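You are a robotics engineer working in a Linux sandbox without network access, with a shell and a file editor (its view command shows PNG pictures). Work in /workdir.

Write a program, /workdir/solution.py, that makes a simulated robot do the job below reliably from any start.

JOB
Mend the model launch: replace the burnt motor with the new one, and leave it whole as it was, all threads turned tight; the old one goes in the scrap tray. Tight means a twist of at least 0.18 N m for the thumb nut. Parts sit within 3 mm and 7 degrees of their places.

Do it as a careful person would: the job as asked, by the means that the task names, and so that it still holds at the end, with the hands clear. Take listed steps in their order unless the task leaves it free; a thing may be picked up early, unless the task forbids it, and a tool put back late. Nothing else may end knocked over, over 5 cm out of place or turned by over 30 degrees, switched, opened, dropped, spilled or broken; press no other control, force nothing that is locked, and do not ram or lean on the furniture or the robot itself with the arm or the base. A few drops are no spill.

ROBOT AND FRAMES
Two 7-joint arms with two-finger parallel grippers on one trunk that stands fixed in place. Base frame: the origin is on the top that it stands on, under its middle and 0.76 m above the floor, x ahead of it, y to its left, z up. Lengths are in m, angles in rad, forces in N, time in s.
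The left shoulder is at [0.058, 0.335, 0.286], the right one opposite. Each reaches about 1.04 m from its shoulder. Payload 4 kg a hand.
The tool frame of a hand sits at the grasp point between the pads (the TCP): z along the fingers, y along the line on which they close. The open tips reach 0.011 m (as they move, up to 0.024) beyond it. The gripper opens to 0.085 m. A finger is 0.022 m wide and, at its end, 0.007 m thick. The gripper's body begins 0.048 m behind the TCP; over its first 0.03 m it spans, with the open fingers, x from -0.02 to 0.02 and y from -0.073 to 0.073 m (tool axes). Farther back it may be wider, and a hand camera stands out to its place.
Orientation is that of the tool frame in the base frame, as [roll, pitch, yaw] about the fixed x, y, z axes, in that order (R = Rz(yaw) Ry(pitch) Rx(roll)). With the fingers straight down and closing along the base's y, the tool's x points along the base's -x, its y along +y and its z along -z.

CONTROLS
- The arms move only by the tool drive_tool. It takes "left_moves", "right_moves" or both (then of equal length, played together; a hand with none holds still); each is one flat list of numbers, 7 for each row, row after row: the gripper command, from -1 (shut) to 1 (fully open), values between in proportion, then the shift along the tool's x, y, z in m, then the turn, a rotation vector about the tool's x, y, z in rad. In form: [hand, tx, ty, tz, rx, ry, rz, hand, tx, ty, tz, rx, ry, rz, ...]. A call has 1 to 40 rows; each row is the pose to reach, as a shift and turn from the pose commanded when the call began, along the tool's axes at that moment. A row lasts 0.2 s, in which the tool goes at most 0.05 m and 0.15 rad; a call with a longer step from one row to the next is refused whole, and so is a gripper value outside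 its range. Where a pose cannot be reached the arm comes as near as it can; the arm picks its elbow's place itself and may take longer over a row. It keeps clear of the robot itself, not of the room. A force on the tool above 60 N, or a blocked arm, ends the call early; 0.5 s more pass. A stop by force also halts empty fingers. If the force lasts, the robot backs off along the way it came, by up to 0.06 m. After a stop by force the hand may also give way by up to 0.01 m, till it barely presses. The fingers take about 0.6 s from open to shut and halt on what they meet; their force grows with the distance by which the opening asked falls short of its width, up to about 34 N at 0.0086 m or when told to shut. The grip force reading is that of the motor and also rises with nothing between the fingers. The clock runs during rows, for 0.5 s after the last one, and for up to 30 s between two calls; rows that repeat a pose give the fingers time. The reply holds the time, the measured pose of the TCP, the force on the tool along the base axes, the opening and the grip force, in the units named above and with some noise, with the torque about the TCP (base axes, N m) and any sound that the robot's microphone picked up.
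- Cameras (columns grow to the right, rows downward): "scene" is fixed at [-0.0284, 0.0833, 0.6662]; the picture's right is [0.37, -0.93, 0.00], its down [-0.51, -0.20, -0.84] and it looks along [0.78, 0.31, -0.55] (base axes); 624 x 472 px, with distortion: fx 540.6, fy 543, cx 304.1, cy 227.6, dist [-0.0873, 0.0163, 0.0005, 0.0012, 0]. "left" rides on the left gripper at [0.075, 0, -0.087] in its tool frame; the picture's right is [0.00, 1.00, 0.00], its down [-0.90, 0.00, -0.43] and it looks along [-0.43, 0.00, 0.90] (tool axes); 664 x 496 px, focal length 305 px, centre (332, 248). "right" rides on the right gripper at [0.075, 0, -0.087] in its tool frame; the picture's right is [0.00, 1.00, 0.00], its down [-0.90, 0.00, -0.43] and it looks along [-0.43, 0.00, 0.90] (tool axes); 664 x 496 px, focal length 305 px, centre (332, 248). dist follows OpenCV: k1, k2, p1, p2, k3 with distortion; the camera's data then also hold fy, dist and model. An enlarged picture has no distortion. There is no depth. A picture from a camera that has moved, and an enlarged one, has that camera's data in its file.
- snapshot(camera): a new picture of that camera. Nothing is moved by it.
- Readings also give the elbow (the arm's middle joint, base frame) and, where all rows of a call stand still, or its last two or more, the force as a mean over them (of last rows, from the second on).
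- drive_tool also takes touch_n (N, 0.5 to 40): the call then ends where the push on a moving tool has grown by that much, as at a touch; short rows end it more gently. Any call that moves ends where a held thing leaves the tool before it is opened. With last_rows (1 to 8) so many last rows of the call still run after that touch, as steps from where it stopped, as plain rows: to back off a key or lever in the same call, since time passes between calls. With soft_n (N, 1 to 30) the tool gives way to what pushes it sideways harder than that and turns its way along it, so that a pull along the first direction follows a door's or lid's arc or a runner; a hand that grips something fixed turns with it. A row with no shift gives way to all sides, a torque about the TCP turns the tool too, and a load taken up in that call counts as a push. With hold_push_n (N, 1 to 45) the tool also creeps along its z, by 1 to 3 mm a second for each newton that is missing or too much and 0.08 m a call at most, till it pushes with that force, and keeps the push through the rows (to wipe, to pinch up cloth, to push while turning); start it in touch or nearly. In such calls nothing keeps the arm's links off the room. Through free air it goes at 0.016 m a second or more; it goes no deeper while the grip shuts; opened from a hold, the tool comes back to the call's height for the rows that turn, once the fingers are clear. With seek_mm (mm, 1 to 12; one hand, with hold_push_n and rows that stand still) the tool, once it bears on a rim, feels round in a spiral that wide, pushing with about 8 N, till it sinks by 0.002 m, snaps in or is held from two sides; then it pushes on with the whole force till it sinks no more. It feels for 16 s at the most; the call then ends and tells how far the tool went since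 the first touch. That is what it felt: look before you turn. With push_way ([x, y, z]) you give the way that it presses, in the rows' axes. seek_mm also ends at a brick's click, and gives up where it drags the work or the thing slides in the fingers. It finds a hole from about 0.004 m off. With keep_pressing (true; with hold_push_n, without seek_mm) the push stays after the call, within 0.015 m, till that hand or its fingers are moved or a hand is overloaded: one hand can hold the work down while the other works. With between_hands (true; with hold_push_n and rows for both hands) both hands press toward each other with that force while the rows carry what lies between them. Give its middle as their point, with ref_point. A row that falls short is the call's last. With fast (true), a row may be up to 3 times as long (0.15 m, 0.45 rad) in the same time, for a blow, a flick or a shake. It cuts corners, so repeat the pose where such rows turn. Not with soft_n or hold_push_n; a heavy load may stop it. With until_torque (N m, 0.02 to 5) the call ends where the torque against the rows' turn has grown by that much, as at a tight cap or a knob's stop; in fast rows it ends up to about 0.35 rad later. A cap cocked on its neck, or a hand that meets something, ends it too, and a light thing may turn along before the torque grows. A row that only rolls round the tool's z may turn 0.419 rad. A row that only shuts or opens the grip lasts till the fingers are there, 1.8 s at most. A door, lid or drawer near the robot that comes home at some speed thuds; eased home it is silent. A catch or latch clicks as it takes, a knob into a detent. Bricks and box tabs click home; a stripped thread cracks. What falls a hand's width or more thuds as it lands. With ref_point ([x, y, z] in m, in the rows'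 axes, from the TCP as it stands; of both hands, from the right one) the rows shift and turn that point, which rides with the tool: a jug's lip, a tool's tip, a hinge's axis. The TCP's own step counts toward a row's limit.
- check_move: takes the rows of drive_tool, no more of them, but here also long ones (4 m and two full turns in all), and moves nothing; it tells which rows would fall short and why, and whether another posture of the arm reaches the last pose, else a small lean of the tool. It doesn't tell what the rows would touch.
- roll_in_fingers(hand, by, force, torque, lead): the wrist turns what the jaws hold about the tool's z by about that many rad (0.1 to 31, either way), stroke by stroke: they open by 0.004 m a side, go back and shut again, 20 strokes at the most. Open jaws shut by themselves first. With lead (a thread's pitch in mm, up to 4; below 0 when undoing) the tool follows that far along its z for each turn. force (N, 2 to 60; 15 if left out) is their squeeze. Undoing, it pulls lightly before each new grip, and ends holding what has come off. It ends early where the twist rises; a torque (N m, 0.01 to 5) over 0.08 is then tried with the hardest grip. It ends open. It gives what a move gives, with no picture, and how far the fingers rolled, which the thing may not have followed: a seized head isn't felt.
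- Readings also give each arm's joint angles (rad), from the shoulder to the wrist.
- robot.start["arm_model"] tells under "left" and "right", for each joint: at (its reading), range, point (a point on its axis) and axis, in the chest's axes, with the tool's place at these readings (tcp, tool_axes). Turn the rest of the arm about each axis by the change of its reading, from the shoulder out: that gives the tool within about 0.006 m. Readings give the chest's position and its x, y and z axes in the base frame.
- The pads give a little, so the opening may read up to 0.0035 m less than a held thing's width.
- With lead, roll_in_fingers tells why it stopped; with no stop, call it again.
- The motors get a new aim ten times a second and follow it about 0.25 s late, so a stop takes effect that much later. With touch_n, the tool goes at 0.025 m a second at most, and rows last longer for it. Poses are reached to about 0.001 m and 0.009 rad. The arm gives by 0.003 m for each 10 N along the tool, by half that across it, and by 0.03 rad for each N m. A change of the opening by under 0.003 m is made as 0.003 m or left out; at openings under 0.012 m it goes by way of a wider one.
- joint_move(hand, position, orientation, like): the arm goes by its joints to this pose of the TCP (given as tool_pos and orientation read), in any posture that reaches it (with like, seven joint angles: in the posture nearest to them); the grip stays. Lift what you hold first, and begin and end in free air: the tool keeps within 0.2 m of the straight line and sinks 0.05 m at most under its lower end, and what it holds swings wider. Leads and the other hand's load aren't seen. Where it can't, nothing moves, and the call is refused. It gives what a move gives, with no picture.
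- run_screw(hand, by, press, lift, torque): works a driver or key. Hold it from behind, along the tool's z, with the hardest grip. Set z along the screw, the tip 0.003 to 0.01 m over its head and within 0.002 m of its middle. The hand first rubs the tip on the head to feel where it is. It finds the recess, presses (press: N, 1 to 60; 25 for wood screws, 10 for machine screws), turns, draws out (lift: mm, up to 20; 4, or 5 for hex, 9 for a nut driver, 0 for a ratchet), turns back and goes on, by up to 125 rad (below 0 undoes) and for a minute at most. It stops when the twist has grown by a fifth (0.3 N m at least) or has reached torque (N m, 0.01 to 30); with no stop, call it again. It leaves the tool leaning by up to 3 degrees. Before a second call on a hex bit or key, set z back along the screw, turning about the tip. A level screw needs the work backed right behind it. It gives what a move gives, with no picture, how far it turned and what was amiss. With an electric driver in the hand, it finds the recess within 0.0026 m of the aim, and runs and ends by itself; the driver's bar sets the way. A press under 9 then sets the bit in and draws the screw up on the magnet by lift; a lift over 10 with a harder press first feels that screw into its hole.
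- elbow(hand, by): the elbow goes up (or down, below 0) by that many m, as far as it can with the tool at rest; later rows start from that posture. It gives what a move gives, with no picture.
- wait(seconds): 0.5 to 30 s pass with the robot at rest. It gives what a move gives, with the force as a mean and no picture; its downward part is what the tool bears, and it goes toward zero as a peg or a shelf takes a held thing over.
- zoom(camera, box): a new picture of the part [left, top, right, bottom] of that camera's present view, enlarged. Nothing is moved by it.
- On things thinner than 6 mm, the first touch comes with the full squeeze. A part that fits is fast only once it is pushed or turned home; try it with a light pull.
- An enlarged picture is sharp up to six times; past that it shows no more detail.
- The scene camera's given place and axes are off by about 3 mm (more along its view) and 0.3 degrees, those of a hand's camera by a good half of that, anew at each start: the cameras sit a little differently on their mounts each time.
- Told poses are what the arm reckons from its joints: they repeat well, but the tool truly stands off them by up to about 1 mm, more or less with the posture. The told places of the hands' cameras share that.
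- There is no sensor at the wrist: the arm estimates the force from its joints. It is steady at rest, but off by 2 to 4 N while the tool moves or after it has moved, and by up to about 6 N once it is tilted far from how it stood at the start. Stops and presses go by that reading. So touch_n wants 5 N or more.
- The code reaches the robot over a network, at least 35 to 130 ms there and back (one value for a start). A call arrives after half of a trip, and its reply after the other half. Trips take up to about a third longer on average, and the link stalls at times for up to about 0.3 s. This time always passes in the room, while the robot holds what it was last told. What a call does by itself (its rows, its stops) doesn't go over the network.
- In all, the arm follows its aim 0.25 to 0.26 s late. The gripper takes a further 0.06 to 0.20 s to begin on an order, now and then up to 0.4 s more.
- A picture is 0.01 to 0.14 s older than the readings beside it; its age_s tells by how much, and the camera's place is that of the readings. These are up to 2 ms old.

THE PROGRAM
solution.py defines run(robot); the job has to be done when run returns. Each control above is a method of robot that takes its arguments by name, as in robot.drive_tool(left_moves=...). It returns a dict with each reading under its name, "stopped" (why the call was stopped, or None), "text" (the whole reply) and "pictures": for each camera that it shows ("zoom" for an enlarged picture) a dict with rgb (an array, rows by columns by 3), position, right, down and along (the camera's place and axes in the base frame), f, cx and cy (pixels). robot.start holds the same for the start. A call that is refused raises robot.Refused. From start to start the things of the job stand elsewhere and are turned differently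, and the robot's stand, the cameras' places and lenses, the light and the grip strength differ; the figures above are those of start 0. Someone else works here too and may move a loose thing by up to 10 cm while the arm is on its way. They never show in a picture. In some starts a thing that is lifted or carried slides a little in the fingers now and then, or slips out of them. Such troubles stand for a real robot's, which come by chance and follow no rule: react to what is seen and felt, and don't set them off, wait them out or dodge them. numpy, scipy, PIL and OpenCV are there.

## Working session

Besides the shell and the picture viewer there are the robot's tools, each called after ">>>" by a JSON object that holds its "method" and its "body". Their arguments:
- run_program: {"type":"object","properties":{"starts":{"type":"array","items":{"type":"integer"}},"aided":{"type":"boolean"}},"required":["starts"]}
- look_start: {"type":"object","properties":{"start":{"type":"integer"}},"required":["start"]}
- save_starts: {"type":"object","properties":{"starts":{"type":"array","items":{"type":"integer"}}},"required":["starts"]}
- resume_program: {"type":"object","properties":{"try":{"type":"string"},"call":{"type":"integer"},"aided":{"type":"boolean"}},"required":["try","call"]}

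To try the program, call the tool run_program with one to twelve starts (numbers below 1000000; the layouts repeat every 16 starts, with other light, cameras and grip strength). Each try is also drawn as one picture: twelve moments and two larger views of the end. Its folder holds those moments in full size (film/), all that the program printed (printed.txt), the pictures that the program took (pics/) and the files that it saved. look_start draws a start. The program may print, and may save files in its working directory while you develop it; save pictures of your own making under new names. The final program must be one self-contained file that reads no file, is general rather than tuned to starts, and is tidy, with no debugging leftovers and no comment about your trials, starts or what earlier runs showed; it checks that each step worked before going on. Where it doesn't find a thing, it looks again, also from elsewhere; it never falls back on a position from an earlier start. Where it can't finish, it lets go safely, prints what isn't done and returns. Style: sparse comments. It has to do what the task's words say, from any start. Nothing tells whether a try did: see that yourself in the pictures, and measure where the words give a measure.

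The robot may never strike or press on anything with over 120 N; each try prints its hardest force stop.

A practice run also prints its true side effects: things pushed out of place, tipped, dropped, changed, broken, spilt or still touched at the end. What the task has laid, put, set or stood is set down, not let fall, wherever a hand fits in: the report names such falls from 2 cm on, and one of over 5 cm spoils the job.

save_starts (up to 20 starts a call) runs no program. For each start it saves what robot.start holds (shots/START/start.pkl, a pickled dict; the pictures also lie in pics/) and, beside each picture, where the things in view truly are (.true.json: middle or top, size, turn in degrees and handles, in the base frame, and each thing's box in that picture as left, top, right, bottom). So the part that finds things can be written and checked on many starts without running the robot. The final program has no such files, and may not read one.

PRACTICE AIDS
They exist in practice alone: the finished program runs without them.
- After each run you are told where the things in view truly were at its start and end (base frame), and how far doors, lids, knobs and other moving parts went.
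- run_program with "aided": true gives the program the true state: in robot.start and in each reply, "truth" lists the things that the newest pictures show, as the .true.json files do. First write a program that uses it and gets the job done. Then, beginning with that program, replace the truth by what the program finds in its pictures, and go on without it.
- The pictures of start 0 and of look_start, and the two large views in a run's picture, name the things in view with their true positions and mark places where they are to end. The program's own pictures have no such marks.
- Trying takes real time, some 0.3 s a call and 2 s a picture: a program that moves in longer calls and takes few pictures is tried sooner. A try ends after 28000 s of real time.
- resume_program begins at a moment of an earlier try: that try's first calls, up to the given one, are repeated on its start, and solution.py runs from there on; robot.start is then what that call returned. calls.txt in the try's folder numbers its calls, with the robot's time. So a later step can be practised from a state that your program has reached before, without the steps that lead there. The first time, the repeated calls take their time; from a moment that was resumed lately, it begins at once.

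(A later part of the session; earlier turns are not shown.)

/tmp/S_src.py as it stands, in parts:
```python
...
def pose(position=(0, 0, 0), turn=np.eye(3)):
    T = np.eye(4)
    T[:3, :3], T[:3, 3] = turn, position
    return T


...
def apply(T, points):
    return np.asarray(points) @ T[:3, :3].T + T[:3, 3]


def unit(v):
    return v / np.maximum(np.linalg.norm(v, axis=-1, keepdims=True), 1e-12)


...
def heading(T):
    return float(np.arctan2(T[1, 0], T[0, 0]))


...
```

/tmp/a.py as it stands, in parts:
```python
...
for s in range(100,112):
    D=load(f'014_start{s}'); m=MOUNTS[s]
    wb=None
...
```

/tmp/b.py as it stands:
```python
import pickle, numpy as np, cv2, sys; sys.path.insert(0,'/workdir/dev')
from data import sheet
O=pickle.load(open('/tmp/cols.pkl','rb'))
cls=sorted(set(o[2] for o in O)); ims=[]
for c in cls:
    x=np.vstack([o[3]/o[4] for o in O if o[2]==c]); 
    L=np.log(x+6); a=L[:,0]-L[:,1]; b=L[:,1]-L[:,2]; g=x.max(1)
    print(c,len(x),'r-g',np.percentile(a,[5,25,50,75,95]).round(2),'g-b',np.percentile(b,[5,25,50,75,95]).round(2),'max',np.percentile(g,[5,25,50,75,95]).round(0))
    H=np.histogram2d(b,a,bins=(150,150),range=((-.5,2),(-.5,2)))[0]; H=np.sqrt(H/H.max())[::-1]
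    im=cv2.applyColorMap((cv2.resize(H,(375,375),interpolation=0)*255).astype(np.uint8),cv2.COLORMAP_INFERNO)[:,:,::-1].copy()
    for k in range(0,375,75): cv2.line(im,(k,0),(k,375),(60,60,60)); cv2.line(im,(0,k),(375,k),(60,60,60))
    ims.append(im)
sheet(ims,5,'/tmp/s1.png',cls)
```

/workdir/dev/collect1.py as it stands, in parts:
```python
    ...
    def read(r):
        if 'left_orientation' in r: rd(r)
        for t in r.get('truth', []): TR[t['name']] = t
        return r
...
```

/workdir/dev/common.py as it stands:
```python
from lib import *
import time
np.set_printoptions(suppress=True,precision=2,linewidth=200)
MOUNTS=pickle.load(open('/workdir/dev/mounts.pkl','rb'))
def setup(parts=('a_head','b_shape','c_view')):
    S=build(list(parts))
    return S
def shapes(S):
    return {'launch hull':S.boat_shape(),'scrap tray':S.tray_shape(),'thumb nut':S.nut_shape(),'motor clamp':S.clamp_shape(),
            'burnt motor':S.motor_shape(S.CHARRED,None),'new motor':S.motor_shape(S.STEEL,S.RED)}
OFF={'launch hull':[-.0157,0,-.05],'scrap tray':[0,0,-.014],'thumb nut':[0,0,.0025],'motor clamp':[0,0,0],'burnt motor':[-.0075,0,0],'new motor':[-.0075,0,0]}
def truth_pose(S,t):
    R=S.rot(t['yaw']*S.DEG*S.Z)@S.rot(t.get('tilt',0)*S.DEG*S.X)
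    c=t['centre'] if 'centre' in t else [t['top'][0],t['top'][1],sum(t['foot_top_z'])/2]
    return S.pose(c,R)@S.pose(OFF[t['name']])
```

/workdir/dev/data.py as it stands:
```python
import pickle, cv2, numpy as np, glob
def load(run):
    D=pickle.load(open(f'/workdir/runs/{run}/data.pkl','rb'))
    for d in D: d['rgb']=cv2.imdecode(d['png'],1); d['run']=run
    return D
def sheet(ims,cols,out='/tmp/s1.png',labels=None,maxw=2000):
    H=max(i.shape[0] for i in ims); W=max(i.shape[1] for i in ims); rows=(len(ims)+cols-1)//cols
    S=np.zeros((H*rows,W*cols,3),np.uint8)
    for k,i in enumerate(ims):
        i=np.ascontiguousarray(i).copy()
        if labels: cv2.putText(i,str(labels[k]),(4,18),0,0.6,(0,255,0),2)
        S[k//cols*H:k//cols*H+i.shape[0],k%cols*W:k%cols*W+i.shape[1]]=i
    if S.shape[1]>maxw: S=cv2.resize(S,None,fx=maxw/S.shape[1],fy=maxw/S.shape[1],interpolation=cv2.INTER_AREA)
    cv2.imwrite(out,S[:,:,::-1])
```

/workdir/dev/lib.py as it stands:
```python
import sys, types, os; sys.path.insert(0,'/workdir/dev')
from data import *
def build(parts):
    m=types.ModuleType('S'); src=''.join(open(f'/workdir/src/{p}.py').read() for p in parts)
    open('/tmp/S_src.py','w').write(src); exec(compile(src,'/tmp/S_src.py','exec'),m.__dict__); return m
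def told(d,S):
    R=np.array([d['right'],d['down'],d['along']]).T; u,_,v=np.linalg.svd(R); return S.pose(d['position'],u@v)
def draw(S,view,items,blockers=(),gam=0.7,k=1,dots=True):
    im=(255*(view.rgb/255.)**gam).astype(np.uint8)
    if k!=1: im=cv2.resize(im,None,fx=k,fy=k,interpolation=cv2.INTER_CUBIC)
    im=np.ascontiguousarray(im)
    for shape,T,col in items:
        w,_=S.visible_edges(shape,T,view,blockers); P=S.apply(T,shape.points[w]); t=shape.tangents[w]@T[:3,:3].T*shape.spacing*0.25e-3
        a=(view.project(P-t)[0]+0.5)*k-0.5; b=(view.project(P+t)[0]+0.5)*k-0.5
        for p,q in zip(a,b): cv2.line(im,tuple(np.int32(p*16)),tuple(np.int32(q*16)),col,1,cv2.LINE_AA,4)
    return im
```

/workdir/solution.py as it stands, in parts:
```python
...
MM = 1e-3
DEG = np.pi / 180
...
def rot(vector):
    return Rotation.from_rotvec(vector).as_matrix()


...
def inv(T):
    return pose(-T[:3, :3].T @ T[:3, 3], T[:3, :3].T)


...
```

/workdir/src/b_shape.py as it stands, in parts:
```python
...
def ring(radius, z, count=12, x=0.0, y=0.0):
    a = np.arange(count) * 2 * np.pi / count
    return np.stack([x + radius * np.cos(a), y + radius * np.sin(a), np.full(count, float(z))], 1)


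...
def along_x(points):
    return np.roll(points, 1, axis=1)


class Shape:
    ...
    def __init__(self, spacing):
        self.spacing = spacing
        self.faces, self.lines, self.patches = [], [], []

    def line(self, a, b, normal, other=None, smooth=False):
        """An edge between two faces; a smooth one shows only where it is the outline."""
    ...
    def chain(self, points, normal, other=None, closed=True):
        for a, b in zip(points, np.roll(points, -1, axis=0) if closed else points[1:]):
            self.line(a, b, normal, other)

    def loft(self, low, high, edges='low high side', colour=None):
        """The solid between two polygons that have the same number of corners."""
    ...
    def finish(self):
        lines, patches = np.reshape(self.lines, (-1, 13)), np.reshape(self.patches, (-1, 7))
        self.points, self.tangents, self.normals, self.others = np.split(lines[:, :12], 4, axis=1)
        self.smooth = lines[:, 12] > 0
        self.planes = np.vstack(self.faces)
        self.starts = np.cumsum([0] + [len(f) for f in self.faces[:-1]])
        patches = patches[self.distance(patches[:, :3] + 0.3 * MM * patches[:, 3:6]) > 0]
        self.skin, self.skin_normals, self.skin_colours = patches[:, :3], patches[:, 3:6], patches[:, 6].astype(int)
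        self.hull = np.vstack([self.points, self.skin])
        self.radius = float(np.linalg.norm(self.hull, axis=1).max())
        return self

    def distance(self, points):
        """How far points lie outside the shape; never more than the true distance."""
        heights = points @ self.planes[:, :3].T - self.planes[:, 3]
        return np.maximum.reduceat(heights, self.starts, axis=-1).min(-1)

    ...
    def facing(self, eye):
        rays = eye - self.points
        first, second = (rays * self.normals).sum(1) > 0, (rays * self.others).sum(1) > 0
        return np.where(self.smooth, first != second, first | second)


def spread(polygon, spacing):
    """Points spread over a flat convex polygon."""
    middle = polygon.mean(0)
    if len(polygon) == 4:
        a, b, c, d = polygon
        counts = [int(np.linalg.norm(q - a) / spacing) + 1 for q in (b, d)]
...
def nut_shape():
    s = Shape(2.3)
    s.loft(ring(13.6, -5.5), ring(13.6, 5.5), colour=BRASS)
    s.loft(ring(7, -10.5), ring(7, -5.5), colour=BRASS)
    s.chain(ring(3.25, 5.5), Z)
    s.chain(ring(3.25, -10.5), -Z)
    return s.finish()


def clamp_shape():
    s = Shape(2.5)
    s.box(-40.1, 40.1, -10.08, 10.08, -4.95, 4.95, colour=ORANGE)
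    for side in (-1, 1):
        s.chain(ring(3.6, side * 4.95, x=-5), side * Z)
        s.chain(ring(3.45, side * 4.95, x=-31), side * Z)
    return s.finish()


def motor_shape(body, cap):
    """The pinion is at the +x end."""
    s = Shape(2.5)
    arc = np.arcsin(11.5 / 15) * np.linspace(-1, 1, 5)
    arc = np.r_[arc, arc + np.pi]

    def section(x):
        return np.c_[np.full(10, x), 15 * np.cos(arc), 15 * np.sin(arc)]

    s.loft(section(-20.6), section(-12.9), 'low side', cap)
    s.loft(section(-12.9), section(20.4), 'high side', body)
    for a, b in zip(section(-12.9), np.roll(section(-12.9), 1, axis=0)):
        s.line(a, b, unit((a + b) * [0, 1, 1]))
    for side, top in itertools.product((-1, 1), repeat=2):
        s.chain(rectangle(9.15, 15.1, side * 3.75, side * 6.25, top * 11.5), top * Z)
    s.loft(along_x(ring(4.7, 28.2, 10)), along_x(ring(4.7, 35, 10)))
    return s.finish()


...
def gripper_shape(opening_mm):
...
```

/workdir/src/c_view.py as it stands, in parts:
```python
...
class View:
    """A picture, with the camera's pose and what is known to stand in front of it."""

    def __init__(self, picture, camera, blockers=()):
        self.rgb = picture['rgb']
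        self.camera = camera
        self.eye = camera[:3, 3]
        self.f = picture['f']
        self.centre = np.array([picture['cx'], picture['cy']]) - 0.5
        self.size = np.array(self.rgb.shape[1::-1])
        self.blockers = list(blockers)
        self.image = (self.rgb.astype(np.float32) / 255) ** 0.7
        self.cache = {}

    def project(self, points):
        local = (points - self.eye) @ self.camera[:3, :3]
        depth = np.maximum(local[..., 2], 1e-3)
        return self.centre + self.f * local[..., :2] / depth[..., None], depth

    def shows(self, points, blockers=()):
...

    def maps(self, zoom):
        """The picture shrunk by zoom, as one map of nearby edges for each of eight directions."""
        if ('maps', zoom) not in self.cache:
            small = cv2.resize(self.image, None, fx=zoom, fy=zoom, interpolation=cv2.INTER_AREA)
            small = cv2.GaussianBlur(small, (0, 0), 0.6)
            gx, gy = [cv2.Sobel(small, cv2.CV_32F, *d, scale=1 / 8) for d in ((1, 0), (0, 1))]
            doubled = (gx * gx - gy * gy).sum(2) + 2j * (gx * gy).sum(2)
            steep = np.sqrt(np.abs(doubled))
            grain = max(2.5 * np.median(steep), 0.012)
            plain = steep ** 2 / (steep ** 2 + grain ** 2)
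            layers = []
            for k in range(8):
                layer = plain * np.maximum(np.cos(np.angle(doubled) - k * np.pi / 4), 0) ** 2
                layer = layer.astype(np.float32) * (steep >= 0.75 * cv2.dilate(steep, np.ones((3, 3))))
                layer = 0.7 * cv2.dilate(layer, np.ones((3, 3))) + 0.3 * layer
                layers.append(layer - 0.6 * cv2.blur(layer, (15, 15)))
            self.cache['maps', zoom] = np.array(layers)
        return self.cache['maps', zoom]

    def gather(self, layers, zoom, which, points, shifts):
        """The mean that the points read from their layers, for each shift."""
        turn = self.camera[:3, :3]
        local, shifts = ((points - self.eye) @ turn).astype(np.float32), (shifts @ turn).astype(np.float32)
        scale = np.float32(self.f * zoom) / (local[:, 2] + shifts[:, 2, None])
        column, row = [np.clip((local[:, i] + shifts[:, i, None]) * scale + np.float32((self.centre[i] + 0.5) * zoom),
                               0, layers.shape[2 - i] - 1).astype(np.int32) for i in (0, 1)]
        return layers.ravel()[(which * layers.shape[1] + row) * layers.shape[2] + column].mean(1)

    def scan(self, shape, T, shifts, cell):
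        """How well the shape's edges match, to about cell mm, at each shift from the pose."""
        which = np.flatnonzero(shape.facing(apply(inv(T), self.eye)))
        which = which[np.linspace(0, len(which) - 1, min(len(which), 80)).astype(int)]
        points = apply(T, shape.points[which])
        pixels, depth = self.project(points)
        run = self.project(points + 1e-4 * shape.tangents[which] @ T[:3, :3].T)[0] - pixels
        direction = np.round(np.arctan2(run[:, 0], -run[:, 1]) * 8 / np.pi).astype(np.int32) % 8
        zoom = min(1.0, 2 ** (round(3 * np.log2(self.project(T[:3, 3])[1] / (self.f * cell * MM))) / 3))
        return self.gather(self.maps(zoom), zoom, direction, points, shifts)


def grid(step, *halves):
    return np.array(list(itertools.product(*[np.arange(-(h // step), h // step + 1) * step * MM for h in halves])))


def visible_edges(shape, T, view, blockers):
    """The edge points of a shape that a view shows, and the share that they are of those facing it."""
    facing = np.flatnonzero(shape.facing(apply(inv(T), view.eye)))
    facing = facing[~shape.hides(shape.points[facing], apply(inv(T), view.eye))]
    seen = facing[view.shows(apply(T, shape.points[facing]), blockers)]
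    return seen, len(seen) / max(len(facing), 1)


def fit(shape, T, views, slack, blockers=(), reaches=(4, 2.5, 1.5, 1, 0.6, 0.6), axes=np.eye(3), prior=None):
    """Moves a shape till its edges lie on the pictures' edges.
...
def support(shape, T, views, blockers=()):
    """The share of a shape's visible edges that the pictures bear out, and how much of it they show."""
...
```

View /tmp/s1.png

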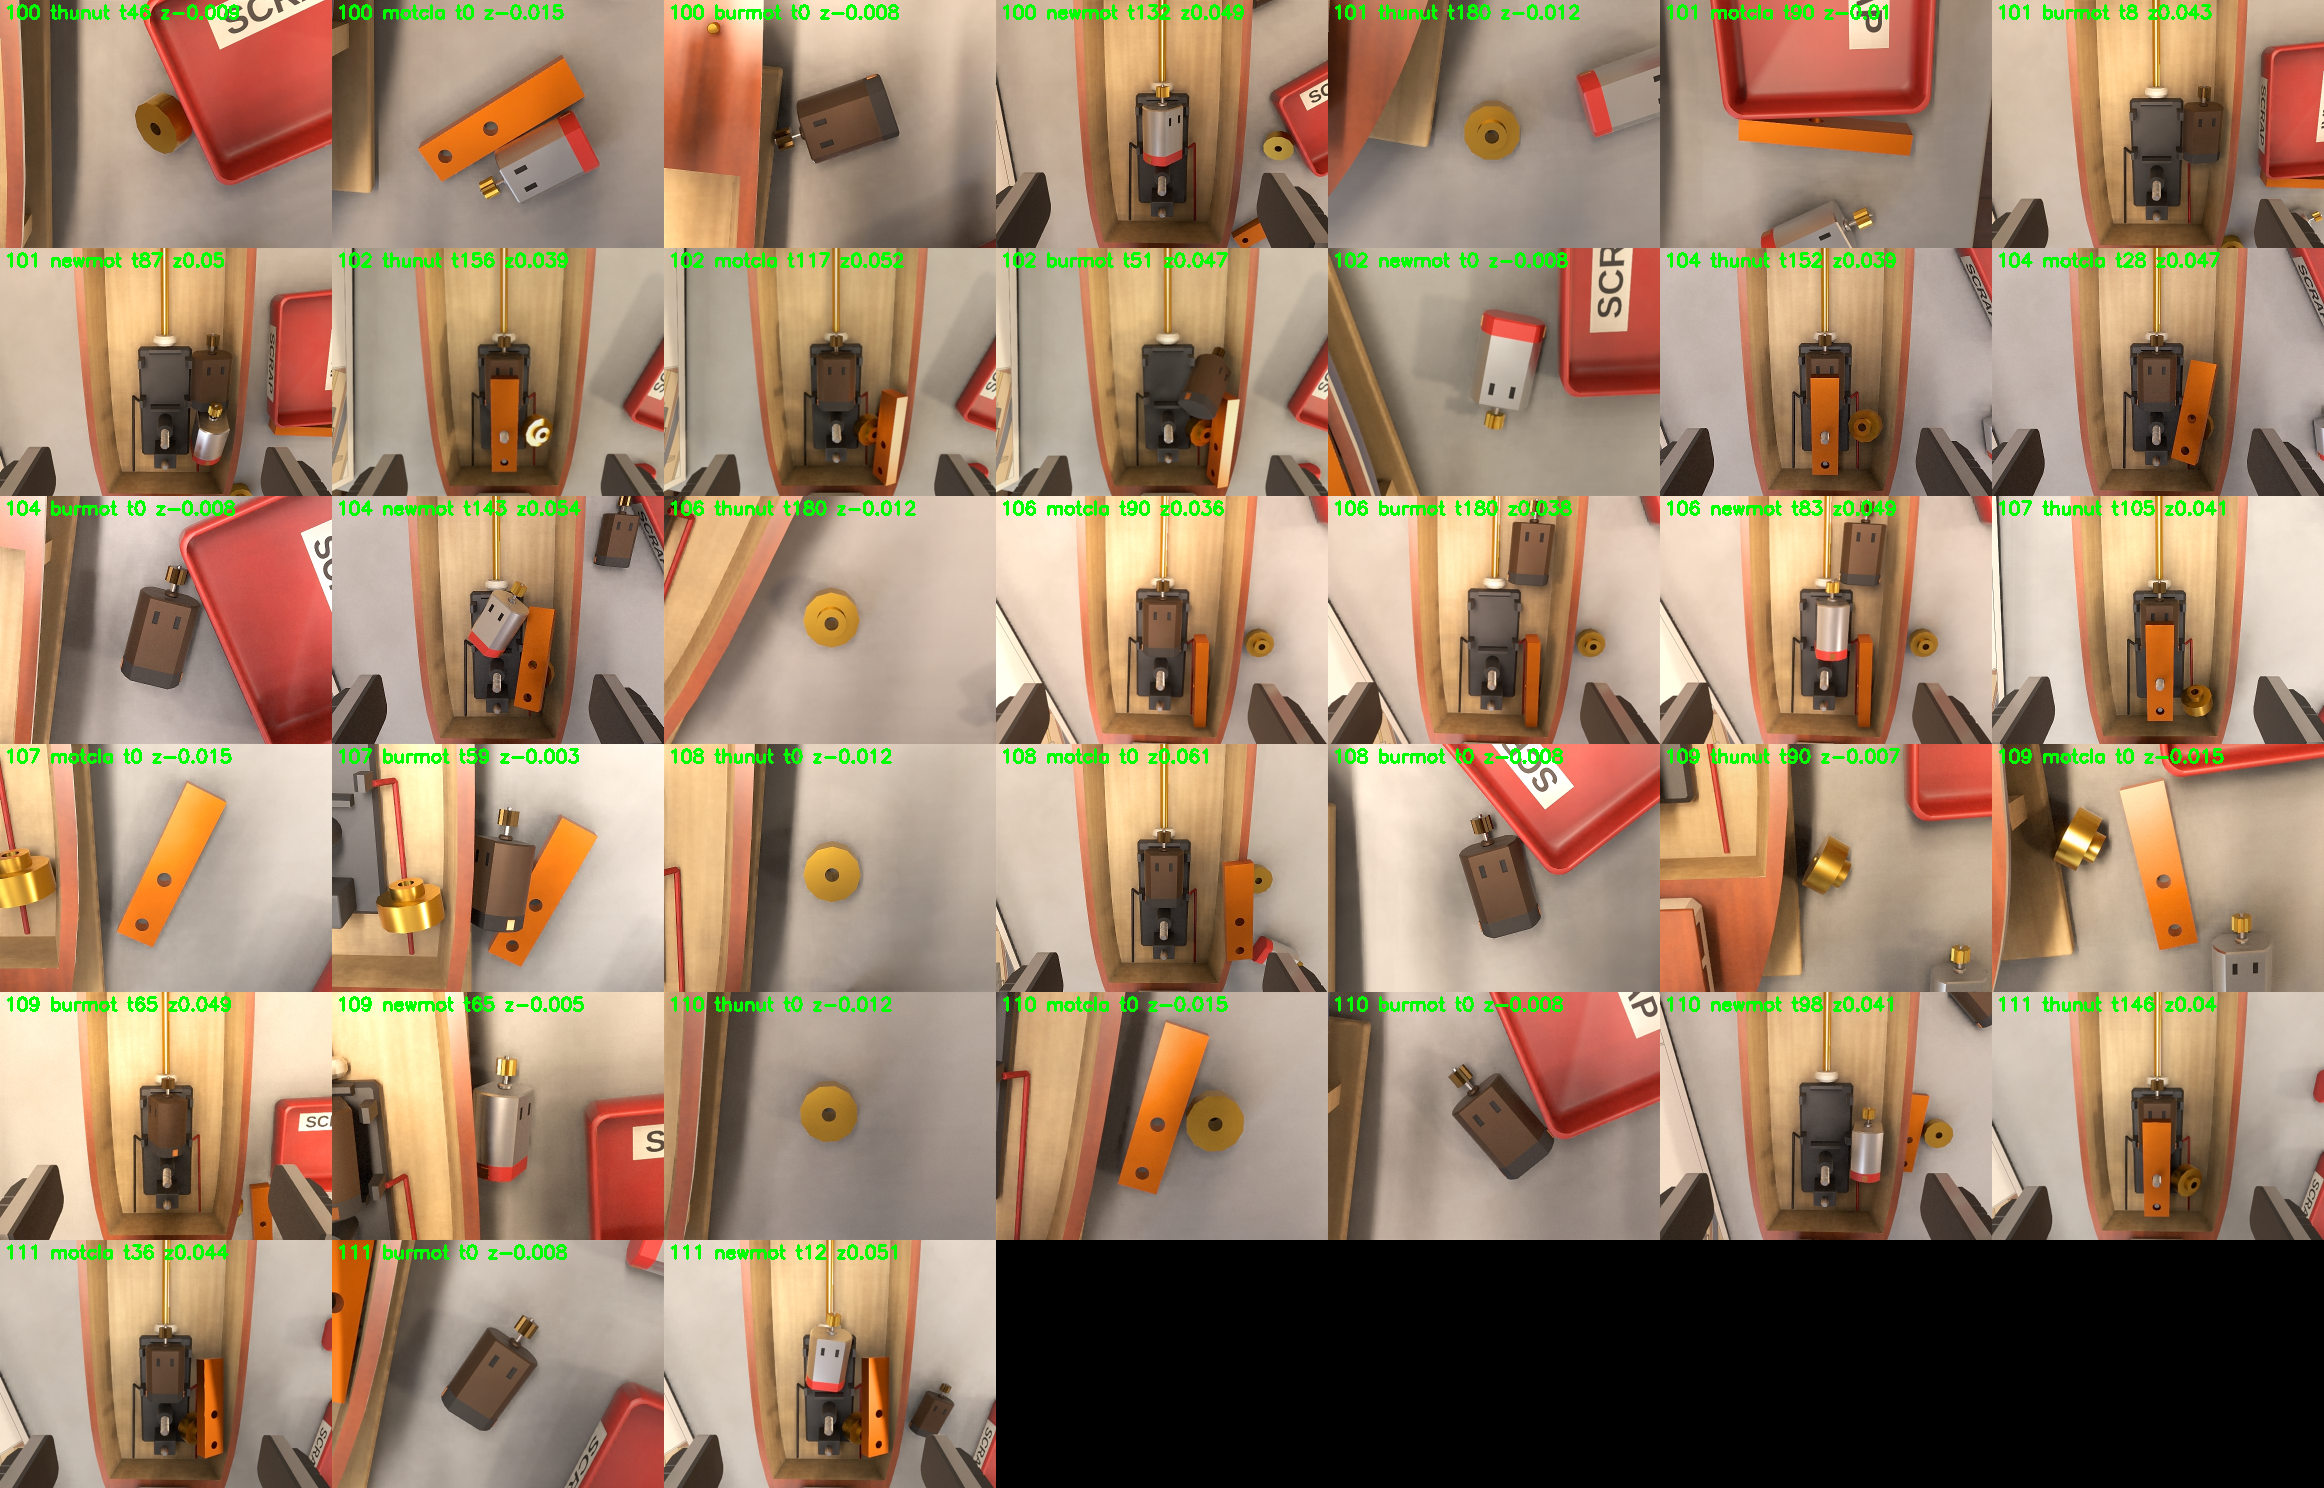

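```bash
cd /workdir && python3 - <<'E'
import sys; sys.path.insert(0,'dev')
from data import *
for s in range(100,112):
    for d in load(f'014_start{s}'):
        x=[t for t in d['truth'].values() if 'centre' not in t]
        if x: print(s,d['tag'],x); break
p='dev/common.py'; s=open(p).read()
s=s.replace("sum(t['foot_top_z'])/2]","t['top'][2]-t['size'][2]/2]")
open(p,'w').write(s)
E
python3 /tmp/a.py && python3 /tmp/b.py
```

```text
105 over [{'name': 'scrap tray', 'top': [0.858, 0.263, -0.016], 'size': [0.11, 0.08], 'yaw': -3.0}]
108 over [{'name': 'scrap tray', 'top': [0.895, 0.293, -0.016], 'size': [0.11, 0.08], 'yaw': 38.0}]
110 over [{'name': 'scrap tray', 'top': [0.898, 0.333, -0.016], 'size': [0.11, 0.08], 'yaw': -155.0}]
0.18073058128356934 {'launch hull': (1537, 3598, 258), 'scrap tray': (202, 830, 30), 'thumb nut': (228, 132, 28), 'motor clamp': (224, 258, 6), 'burnt motor': (354, 262, 36), 'new motor': (354, 262, 36)}
872 588 88
100 [1.16 1.   0.85] [191. 164. 141.]
101 [1.15 1.   0.85] [173. 150. 131.]
102 [1.1  1.   0.86] [170. 155. 136.]
103 [1.18 1.   0.88] [176. 150. 132.]
104 [1.11 1.   0.95] [168. 151. 145.]Traceback (most recent call last):
  File "/tmp/a.py", line 12, in <module>
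    P={n:truth_pose(S,t) for n,t in d['truth'].items() if n in M}
         ~~~~~~~~~~^^^^^
  File "/workdir/dev/common.py", line 14, in truth_pose
    c=t['centre'] if 'centre' in t else [t['top'][0],t['top'][1],t['top'][2]-t['size'][2]/2]
                                                                             ~~~~~~~~~^^^
IndexError: list index out of range
```

```bash
cd /workdir && sed -i "s/t\['top'\]\[2\]-t\['size'\]\[2\]\/2\]/-0.006]/" dev/common.py && python3 /tmp/a.py | tail -7 && python3 /tmp/b.py
```

```text
105 [1.12 1.   0.91] [155. 138. 125.]
106 [1.14 1.   0.89] [231.5 199.  177. ]
107 [1.08 1.   0.92] [228. 211. 194.]
108 [1.11 1.   0.89] [239. 215. 193.]
109 [1.16 1.   0.82] [204. 174. 143.]
110 [1.11 1.   0.92] [213. 191. 176.]
111 [1.08 1.   0.92] [217.5 201.  184. ]
burnt motor -1 3669 r-g [0.03 0.07 0.16 0.34 0.56] g-b [-0.01  0.03  0.14  0.54  0.88] max [ 29.  42.  58.  87. 162.]
burnt motor 4 8650 r-g [0.23 0.29 0.32 0.4  0.65] g-b [0.2  0.26 0.29 0.38 0.57] max [ 36.  49.  66.  87. 126.]
launch hull -1 101578 r-g [0.01 0.13 0.27 0.44 0.67] g-b [-0.01  0.11  0.32  0.46  0.76] max [ 35.  92. 143. 183. 223.]
motor clamp 1 11926 r-g [-0.11  0.19  0.67  0.8   0.87] g-b [-0.    0.37  1.15  1.68  1.93] max [ 97. 154. 201. 227. 255.]
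new motor -1 772 r-g [-0.01  0.07  0.17  0.27  0.38] g-b [0.1  0.25 0.52 0.87 1.27] max [ 89. 118. 148. 175. 207.]
new motor 0 1739 r-g [0.5  0.86 1.15 1.33 1.5 ] g-b [-0.    0.05  0.08  0.11  0.23] max [ 93. 145. 179. 202. 222.]
new motor 3 5393 r-g [-0.06  0.01  0.04  0.07  0.22] g-b [-0.09 -0.03  0.01  0.04  0.1 ] max [ 85. 105. 128. 155. 211.]
scrap tray 0 32113 r-g [-0.01  0.81  1.03  1.17  1.48] g-b [-0.01  0.05  0.09  0.12  0.18] max [ 81. 126. 157. 184. 219.]
table 14001 r-g [-0.02 -0.    0.    0.01  0.07] g-b [-0.04 -0.01  0.    0.01  0.05] max [ 92. 136. 162. 183. 220.]
thumb nut 2 2032 r-g [-0.13  0.15  0.3   0.33  0.58] g-b [-0.11  0.66  1.17  1.25  1.51] max [ 72. 109. 140. 218. 280.]
```

View /tmp/s1.png

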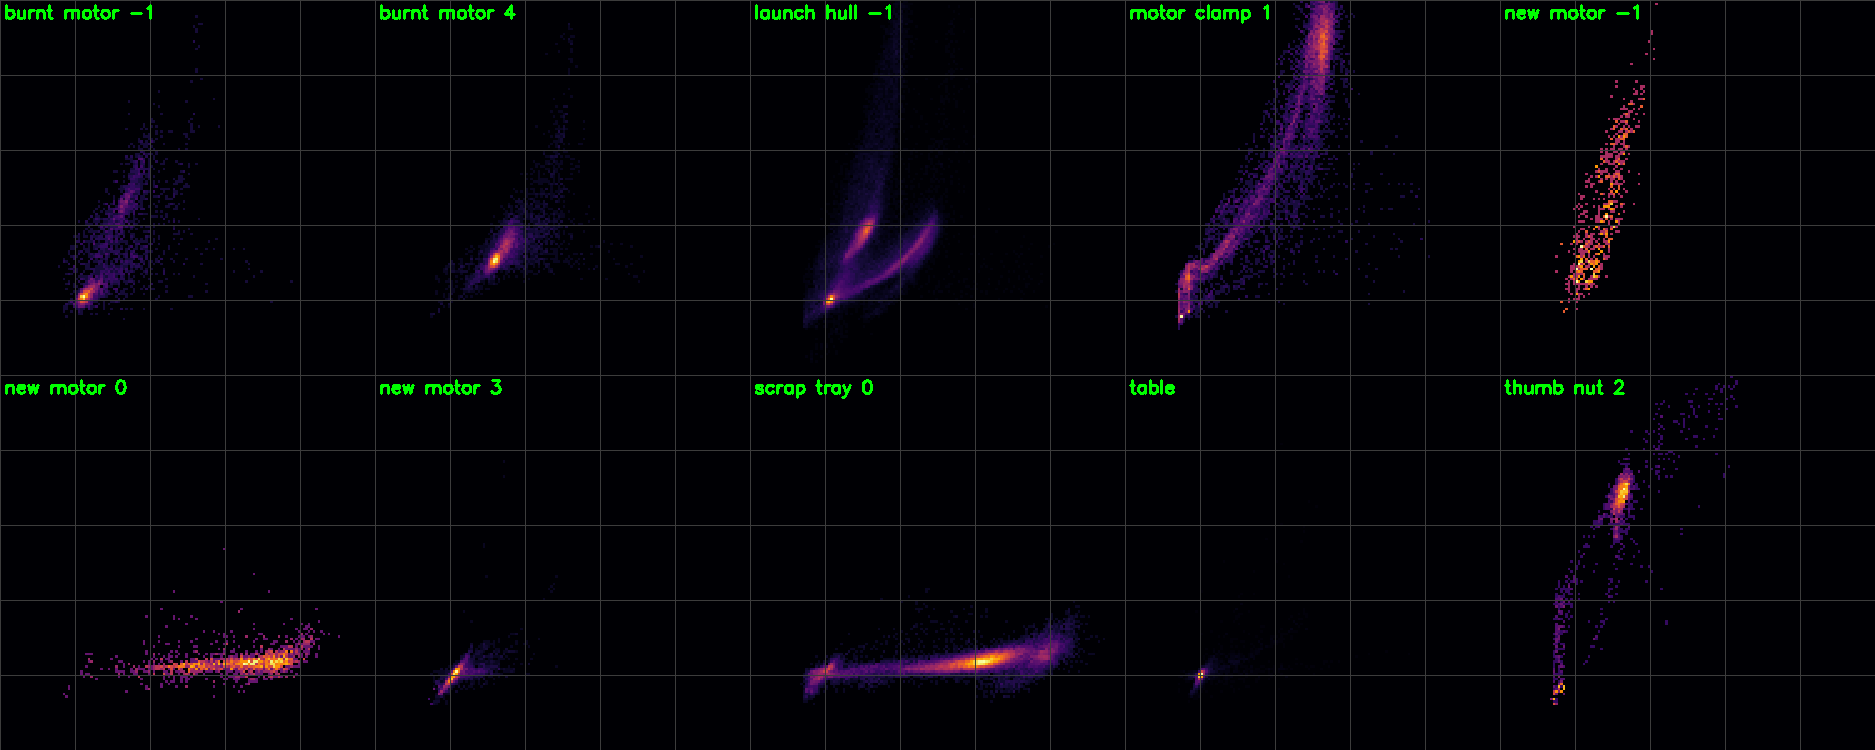

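```bash
cd /workdir && python3 - <<'E'
p='src/c_view.py'; s=open(p).read()
s=s.replace("""    def __init__(self, picture, camera, blockers=()):
        self.rgb = picture['rgb']
""","""    def __init__(self, picture, camera, blockers=(), white=(1, 1, 1)):
        self.rgb = picture['rgb']
        self.white = np.float32(white)
""")
s=s.replace('''    def maps(self, zoom):
        """The picture shrunk by zoom, as one map of nearby edges for each of eight directions."""
''','''    @functools.cached_property
    def colours(self):
        """How much each pixel looks like each of the parts' colours; glare looks half like any."""
        rgb = cv2.GaussianBlur(self.rgb.astype(np.float32), (0, 0), 0.8)
        red, green, blue = np.moveaxis(np.log(rgb / self.white + 6), 2, 0)
        hue, depth = np.arctan2(green - blue, red - green) / DEG, np.hypot(green - blue, red - green)
        light = red - np.percentile(red[::4, ::4], 80)

        def ramp(value, low, high):
            return np.clip((value - low) / (high - low), 0, 1)

        layers = [ramp(abs(hue - 6), 20, 12) * ramp(depth, 0.3, 0.65),
                  ramp(abs(hue - 61), 13, 8) * ramp(depth, 0.65, 1.0),
                  ramp(abs(hue - 76), 14, 8) * ramp(depth, 0.65, 1.0),
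                  ramp(depth, 0.35, 0.18) * ramp(light, -1.1, -0.7),
                  ramp(abs(hue - 44), 15, 9) * ramp(abs(depth - 0.6), 0.42, 0.28) * ramp(light, -0.25, -0.55)]
        return np.maximum(np.float32(layers), 0.5 * ramp(rgb[..., 0], 240, 252))

    def read(self, layer, points):
        column, row = np.clip(np.round(self.project(points)[0]), 0, self.size - 1).astype(int).T
        return layer[row, column]

    def maps(self, zoom):
        """The picture shrunk by zoom: a map of nearby edges for each of eight directions, then the colours."""
''')
s=s.replace("""            self.cache['maps', zoom] = np.array(layers)
""","""            layers += [cv2.resize(c, small.shape[1::-1], interpolation=cv2.INTER_AREA) for c in self.colours]
            self.cache['maps', zoom] = np.array(layers)
""")
old=s[s.index("    def gather(self"):s.index("def grid(")]
new='''    def scan(self, shape, T, shifts, cell):
        """How well the shape's edges and colours match, to about cell mm, at each shift from the pose."""
        eye = apply(inv(T), self.eye)
        lines = some(np.flatnonzero(shape.facing(eye)), 56)
        points = apply(T, shape.points[lines])
        run = self.project(points + 1e-4 * shape.tangents[lines] @ T[:3, :3].T)[0] - self.project(points)[0]
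        layer = np.round(np.arctan2(run[:, 0], -run[:, 1]) * 8 / np.pi).astype(np.int32) % 8
        for colour, patches in shape.coloured(eye):
            patches = some(patches, 10)
            points = np.vstack([points, apply(T, shape.skin[patches])])
            layer = np.r_[layer, np.full(len(patches), 8 + colour, np.int32)]
        zoom = min(1.0, 2 ** (round(3 * np.log2(self.project(T[:3, 3])[1] / (self.f * cell * MM))) / 3))
        maps = self.maps(zoom)
        local, shifts = [np.float32(p @ self.camera[:3, :3]) for p in (points - self.eye, shifts)]
        scale = np.float32(self.f * zoom) / np.maximum(local[:, 2] + shifts[:, 2, None], 0.01)
        column, row = [np.clip((local[:, i] + shifts[:, i, None]) * scale + np.float32((self.centre[i] + 0.5) * zoom),
                               0, maps.shape[2 - i] - 1).astype(np.int32) for i in (0, 1)]
        return maps.ravel()[(layer * maps.shape[1] + row) * maps.shape[2] + column].mean(1)


def some(items, count):
    return items[np.linspace(0, len(items) - 1, min(len(items), count)).astype(int)]


'''
s=s.replace(old,new)
s=s.rstrip('\n')+'''


def likeness(shape, T, views, blockers=()):
    """How well the pictures bear out the least well matched of a shape's colours."""
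    samples = {}
    for view in views:
        for colour, patches in shape.coloured(apply(inv(T), view.eye)):
            points = apply(T, shape.skin[patches])
            points = points[view.shows(points, [*blockers, (shape, T)])]
            samples.setdefault(colour, []).extend(view.read(view.colours[colour], points))
    return min([np.mean(s) for s in samples.values() if len(s) > 2], default=0.5)


def credit(shape, T, views, blockers=()):
    """How sure it is that the shape lies there, from 0 to 1."""
    score, shown = support(shape, T, views, blockers)
    sunk = -min([other.distance(apply(inv(U) @ T, shape.skin)).min() for other, U in blockers], default=0)
    return (score * min(1, shown / 0.4) * min(1, 0.3 + likeness(shape, T, views, blockers) / 0.6)
            * np.clip(1.3 - sunk / (10 * MM), 0.3, 1))


def search(shape, views, turns, places, cell, slack, blockers=(), count=24):
    """Tries the shape in each turn at each place, fits the likeliest poses, and gives the best with its credit."""
    middle = places.mean(0)
    guesses = []
    for turn in turns:
        scores = sum(view.scan(shape, pose(middle, turn), places - middle, cell) for view in views)
        guesses.append((scores.max(), pose(places[scores.argmax()], turn)))
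    guesses.sort(key=lambda guess: -guess[0])
    reaches = cell * np.array([2, 1.5, 1, 0.6])
    fits = [fit(shape, T, views, slack, blockers, reaches) for _, T in guesses[:count]]
    fits.sort(key=lambda T: -credit(shape, T, views, blockers))
    fits = [fit(shape, T @ twin, views, slack, blockers, (2, 1.5, 1, 1, 0.6, 0.6))
            for T in fits[:3] for twin in shape.lookalikes]
    return max(((credit(shape, T, views, blockers), T) for T in fits), key=lambda found: found[0])

'''
open(p,'w').write(s)
p='src/b_shape.py'; s=open(p).read()
s=s.replace("""        self.faces, self.lines, self.patches = [], [], []
""","""        self.faces, self.lines, self.patches = [], [], []
        self.lookalikes = [np.eye(4)]
""")
s=s.replace("""        return np.where(self.smooth, first != second, first | second)
""","""        return np.where(self.smooth, first != second, first | second)

    def coloured(self, eye):
        \"\"\"Each colour of the shape, with its points that face the eye.\"\"\"
        facing = (unit(eye - self.skin) * self.skin_normals).sum(1) > 0.3
        return [(colour, np.flatnonzero(facing & (self.skin_colours == colour)))
                for colour in np.unique(self.skin_colours) if colour >= 0]
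""")
s=s.replace("""    s.chain(ring(3.25, -10.5), -Z)
""","""    s.chain(ring(3.25, -10.5), -Z)
    s.lookalikes = [pose(turn=rot(a * DEG * X) @ rot(b * DEG * Z)) for a in (0, 180) for b in (0, 15)]
""")
s=s.replace("""        s.chain(ring(3.45, side * 4.95, x=-31), side * Z)
""","""        s.chain(ring(3.45, side * 4.95, x=-31), side * Z)
    s.lookalikes.append(pose(turn=rot(np.pi * Z)))
""")
s=s.replace("""    s.loft(along_x(ring(4.7, 28.2, 10)), along_x(ring(4.7, 35, 10)))
""","""    s.loft(along_x(ring(4.7, 28.2, 10)), along_x(ring(4.7, 35, 10)))
    s.lookalikes = [pose(turn=rot(a * DEG * Z) @ rot(b * DEG * X)) for a in (0, 180) for b in range(0, 180, 30)]
""")
s=s.replace("""        self.radius = float(np.linalg.norm(self.hull, axis=1).max())
""","""        self.radius = float(np.linalg.norm(self.hull, axis=1).max())
""")
open(p,'w').write(s)
E
cat > dev/t_over.py <<'E'
from common import *
S=setup(); M=shapes(S); DEG=S.DEG
def yaws(step,top=360): return [S.rot(a*DEG*S.Z) for a in np.arange(0,top,step)]
for s in range(100,112):
    D=load(f'014_start{s}'); m=MOUNTS[s]; d=D[0]; t0=time.time()
    v=S.View(d,d['tool']@m,[(S.gripper_shape(85),d['tool'])])
    P={n:truth_pose(S,t) for n,t in d['truth'].items() if n in M}
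    def err(n,T,mod=360):
        E=S.inv(P[n])@T; return f"{E[:3,3]*1e3} {(np.degrees(S.heading(E))+mod/2)%mod-mod/2:.1f}"
    c,B=S.search(M['launch hull'],[v],yaws(5),[0.72,0.45,-0.02]+S.grid(8,160,200,0),8,(10,10,5,.05,.05,5),count=4)
    out=f'{s} boat {c:.2f} {err("launch hull",B)} {time.time()-t0:.1f}s'
    bl=[(M['launch hull'],B)]
    pts=S.apply(B,S.grid(5,120,130,0)); pts=pts[v.shows(pts,bl)]; c=v.read(v.rgb,pts)+1.; white=np.median(c/c[:,1:2],0)
    v=S.View(d,d['tool']@m,[(S.gripper_shape(85),d['tool'])],white); t0=time.time()
    c,T=S.search(M['scrap tray'],[v],yaws(10,180),B[:3,3]+S.grid(5,300,300,0),5,(10,10,1,.05,.05,5),bl,count=4)
    out+=f' | tray {c:.2f} {err("scrap tray",T,180)} {time.time()-t0:.1f}s'; bl.append((M['scrap tray'],T)); t0=time.time()
    pl=B[:3,3]+S.grid(3,300,300,0)+[0,0,.0115]
    for sh,U in bl: pl=pl[sh.distance(S.apply(S.inv(U),pl))>0.01]
    pl=pl[v.shows(pl,bl)]
    c,T=S.search(M['new motor'],[v],yaws(15),pl,3,(10,10,1,.05,.05,10),bl,count=8)
    out+=f' | motor {c:.2f} {err("new motor",T)} {time.time()-t0:.1f}s'
    print(out,white)
E
cd dev && python3 t_over.py
```

```text
100 boat 0.85 [-0.2  -0.6  -0.47] 0.5 0.7s | tray 0.77 [ 0.45 -0.53 -0.79] -0.3 0.5s | motor 0.67 [-1.31  0.18 -0.83] -0.6 1.7s [1.17 1.   0.84]
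101 boat 0.80 [-0.47  0.02  0.12] 0.3 0.4s | tray 0.69 [ 2.87 -3.46  2.75] -0.6 0.6s | motor 0.71 [-0.92 -0.34 -0.64] 0.3 2.4s [1.15 1.   0.85]
102 boat 0.74 [-1.34 -1.38 -1.  ] 0.3 0.5s | tray 0.67 [ 0.3  -0.08 -1.69] 0.9 0.4s | motor 0.50 [ 0.1   5.02 -1.68] -2.0 2.4s [1.09 1.   0.86]
103 boat 0.74 [-0.63  0.09 -0.91] 0.5 0.8s | tray 0.63 [ 1.83  0.06 -0.64] -0.3 0.6s | motor 0.53 [-0.98 -0.9  -1.23] 0.3 2.6s [1.18 1.   0.86]
104 boat 0.81 [-0.4  -0.24 -0.3 ] -0.4 0.4s | tray 0.70 [ 1.61 -2.18  0.91] 0.0 0.4s | motor 0.58 [-0.49 -0.7   0.03] -0.5 2.2s [1.1  1.   0.95]
105 boat 0.75 [-0.73 -0.8  -1.09] -0.5 0.6s | tray 0.64 [-1.13 -3.58 -2.16] 0.3 0.4s | motor 0.59 [ 1.11 -0.92 -1.43] 0.6 2.0s [1.12 1.   0.91]
106 boat 0.78 [1.93 0.47 0.61] 0.4 0.7s | tray 0.68 [ 1.18 -1.29 -0.92] -0.3 0.5s | motor 0.66 [-1.47 -0.97 -0.11] 0.0 1.8s [1.14 1.   0.89]
107 boat 0.83 [-0.61 -2.03 -0.88] 0.4 0.6s | tray 0.67 [ 1.29 -0.99 -1.39] -0.1 0.5s | motor 0.73 [-1.87  0.4  -1.46] 1.3 2.2s [1.08 1.   0.92]
108 boat 0.80 [-0.89 -0.03 -0.26] -0.2 0.5s | tray 0.70 [-1.86  0.36  0.36] -0.4 0.5s | motor 0.74 [ 0.16 -0.63 -0.99] 0.3 1.9s [1.11 1.   0.89]
109 boat 0.78 [-0.03 -0.84 -0.6 ] 0.4 0.6s | tray 0.64 [ 0.87 -1.07 -2.31] -0.1 0.5s | motor 0.48 [-0.31 -0.84 -0.7 ] 0.2 1.6s [1.16 1.   0.82]
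110 boat 0.81 [0.51 0.37 0.1 ] 0.1 0.5s | tray 0.70 [ 0.54 -2.77  1.  ] 0.1 0.4s | motor 0.47 [ 0.06  1.82 -0.63] 1.8 1.8s [1.12 1.   0.91]
111 boat 0.82 [-0.32 -0.07 -1.  ] -0.4 0.6s | tray 0.69 [ 0.7  -1.44 -0.77] -0.6 0.5s | motor 0.66 [ 0.29  0.04 -1.45] -1.8 1.9s [1.08 1.   0.92]
```

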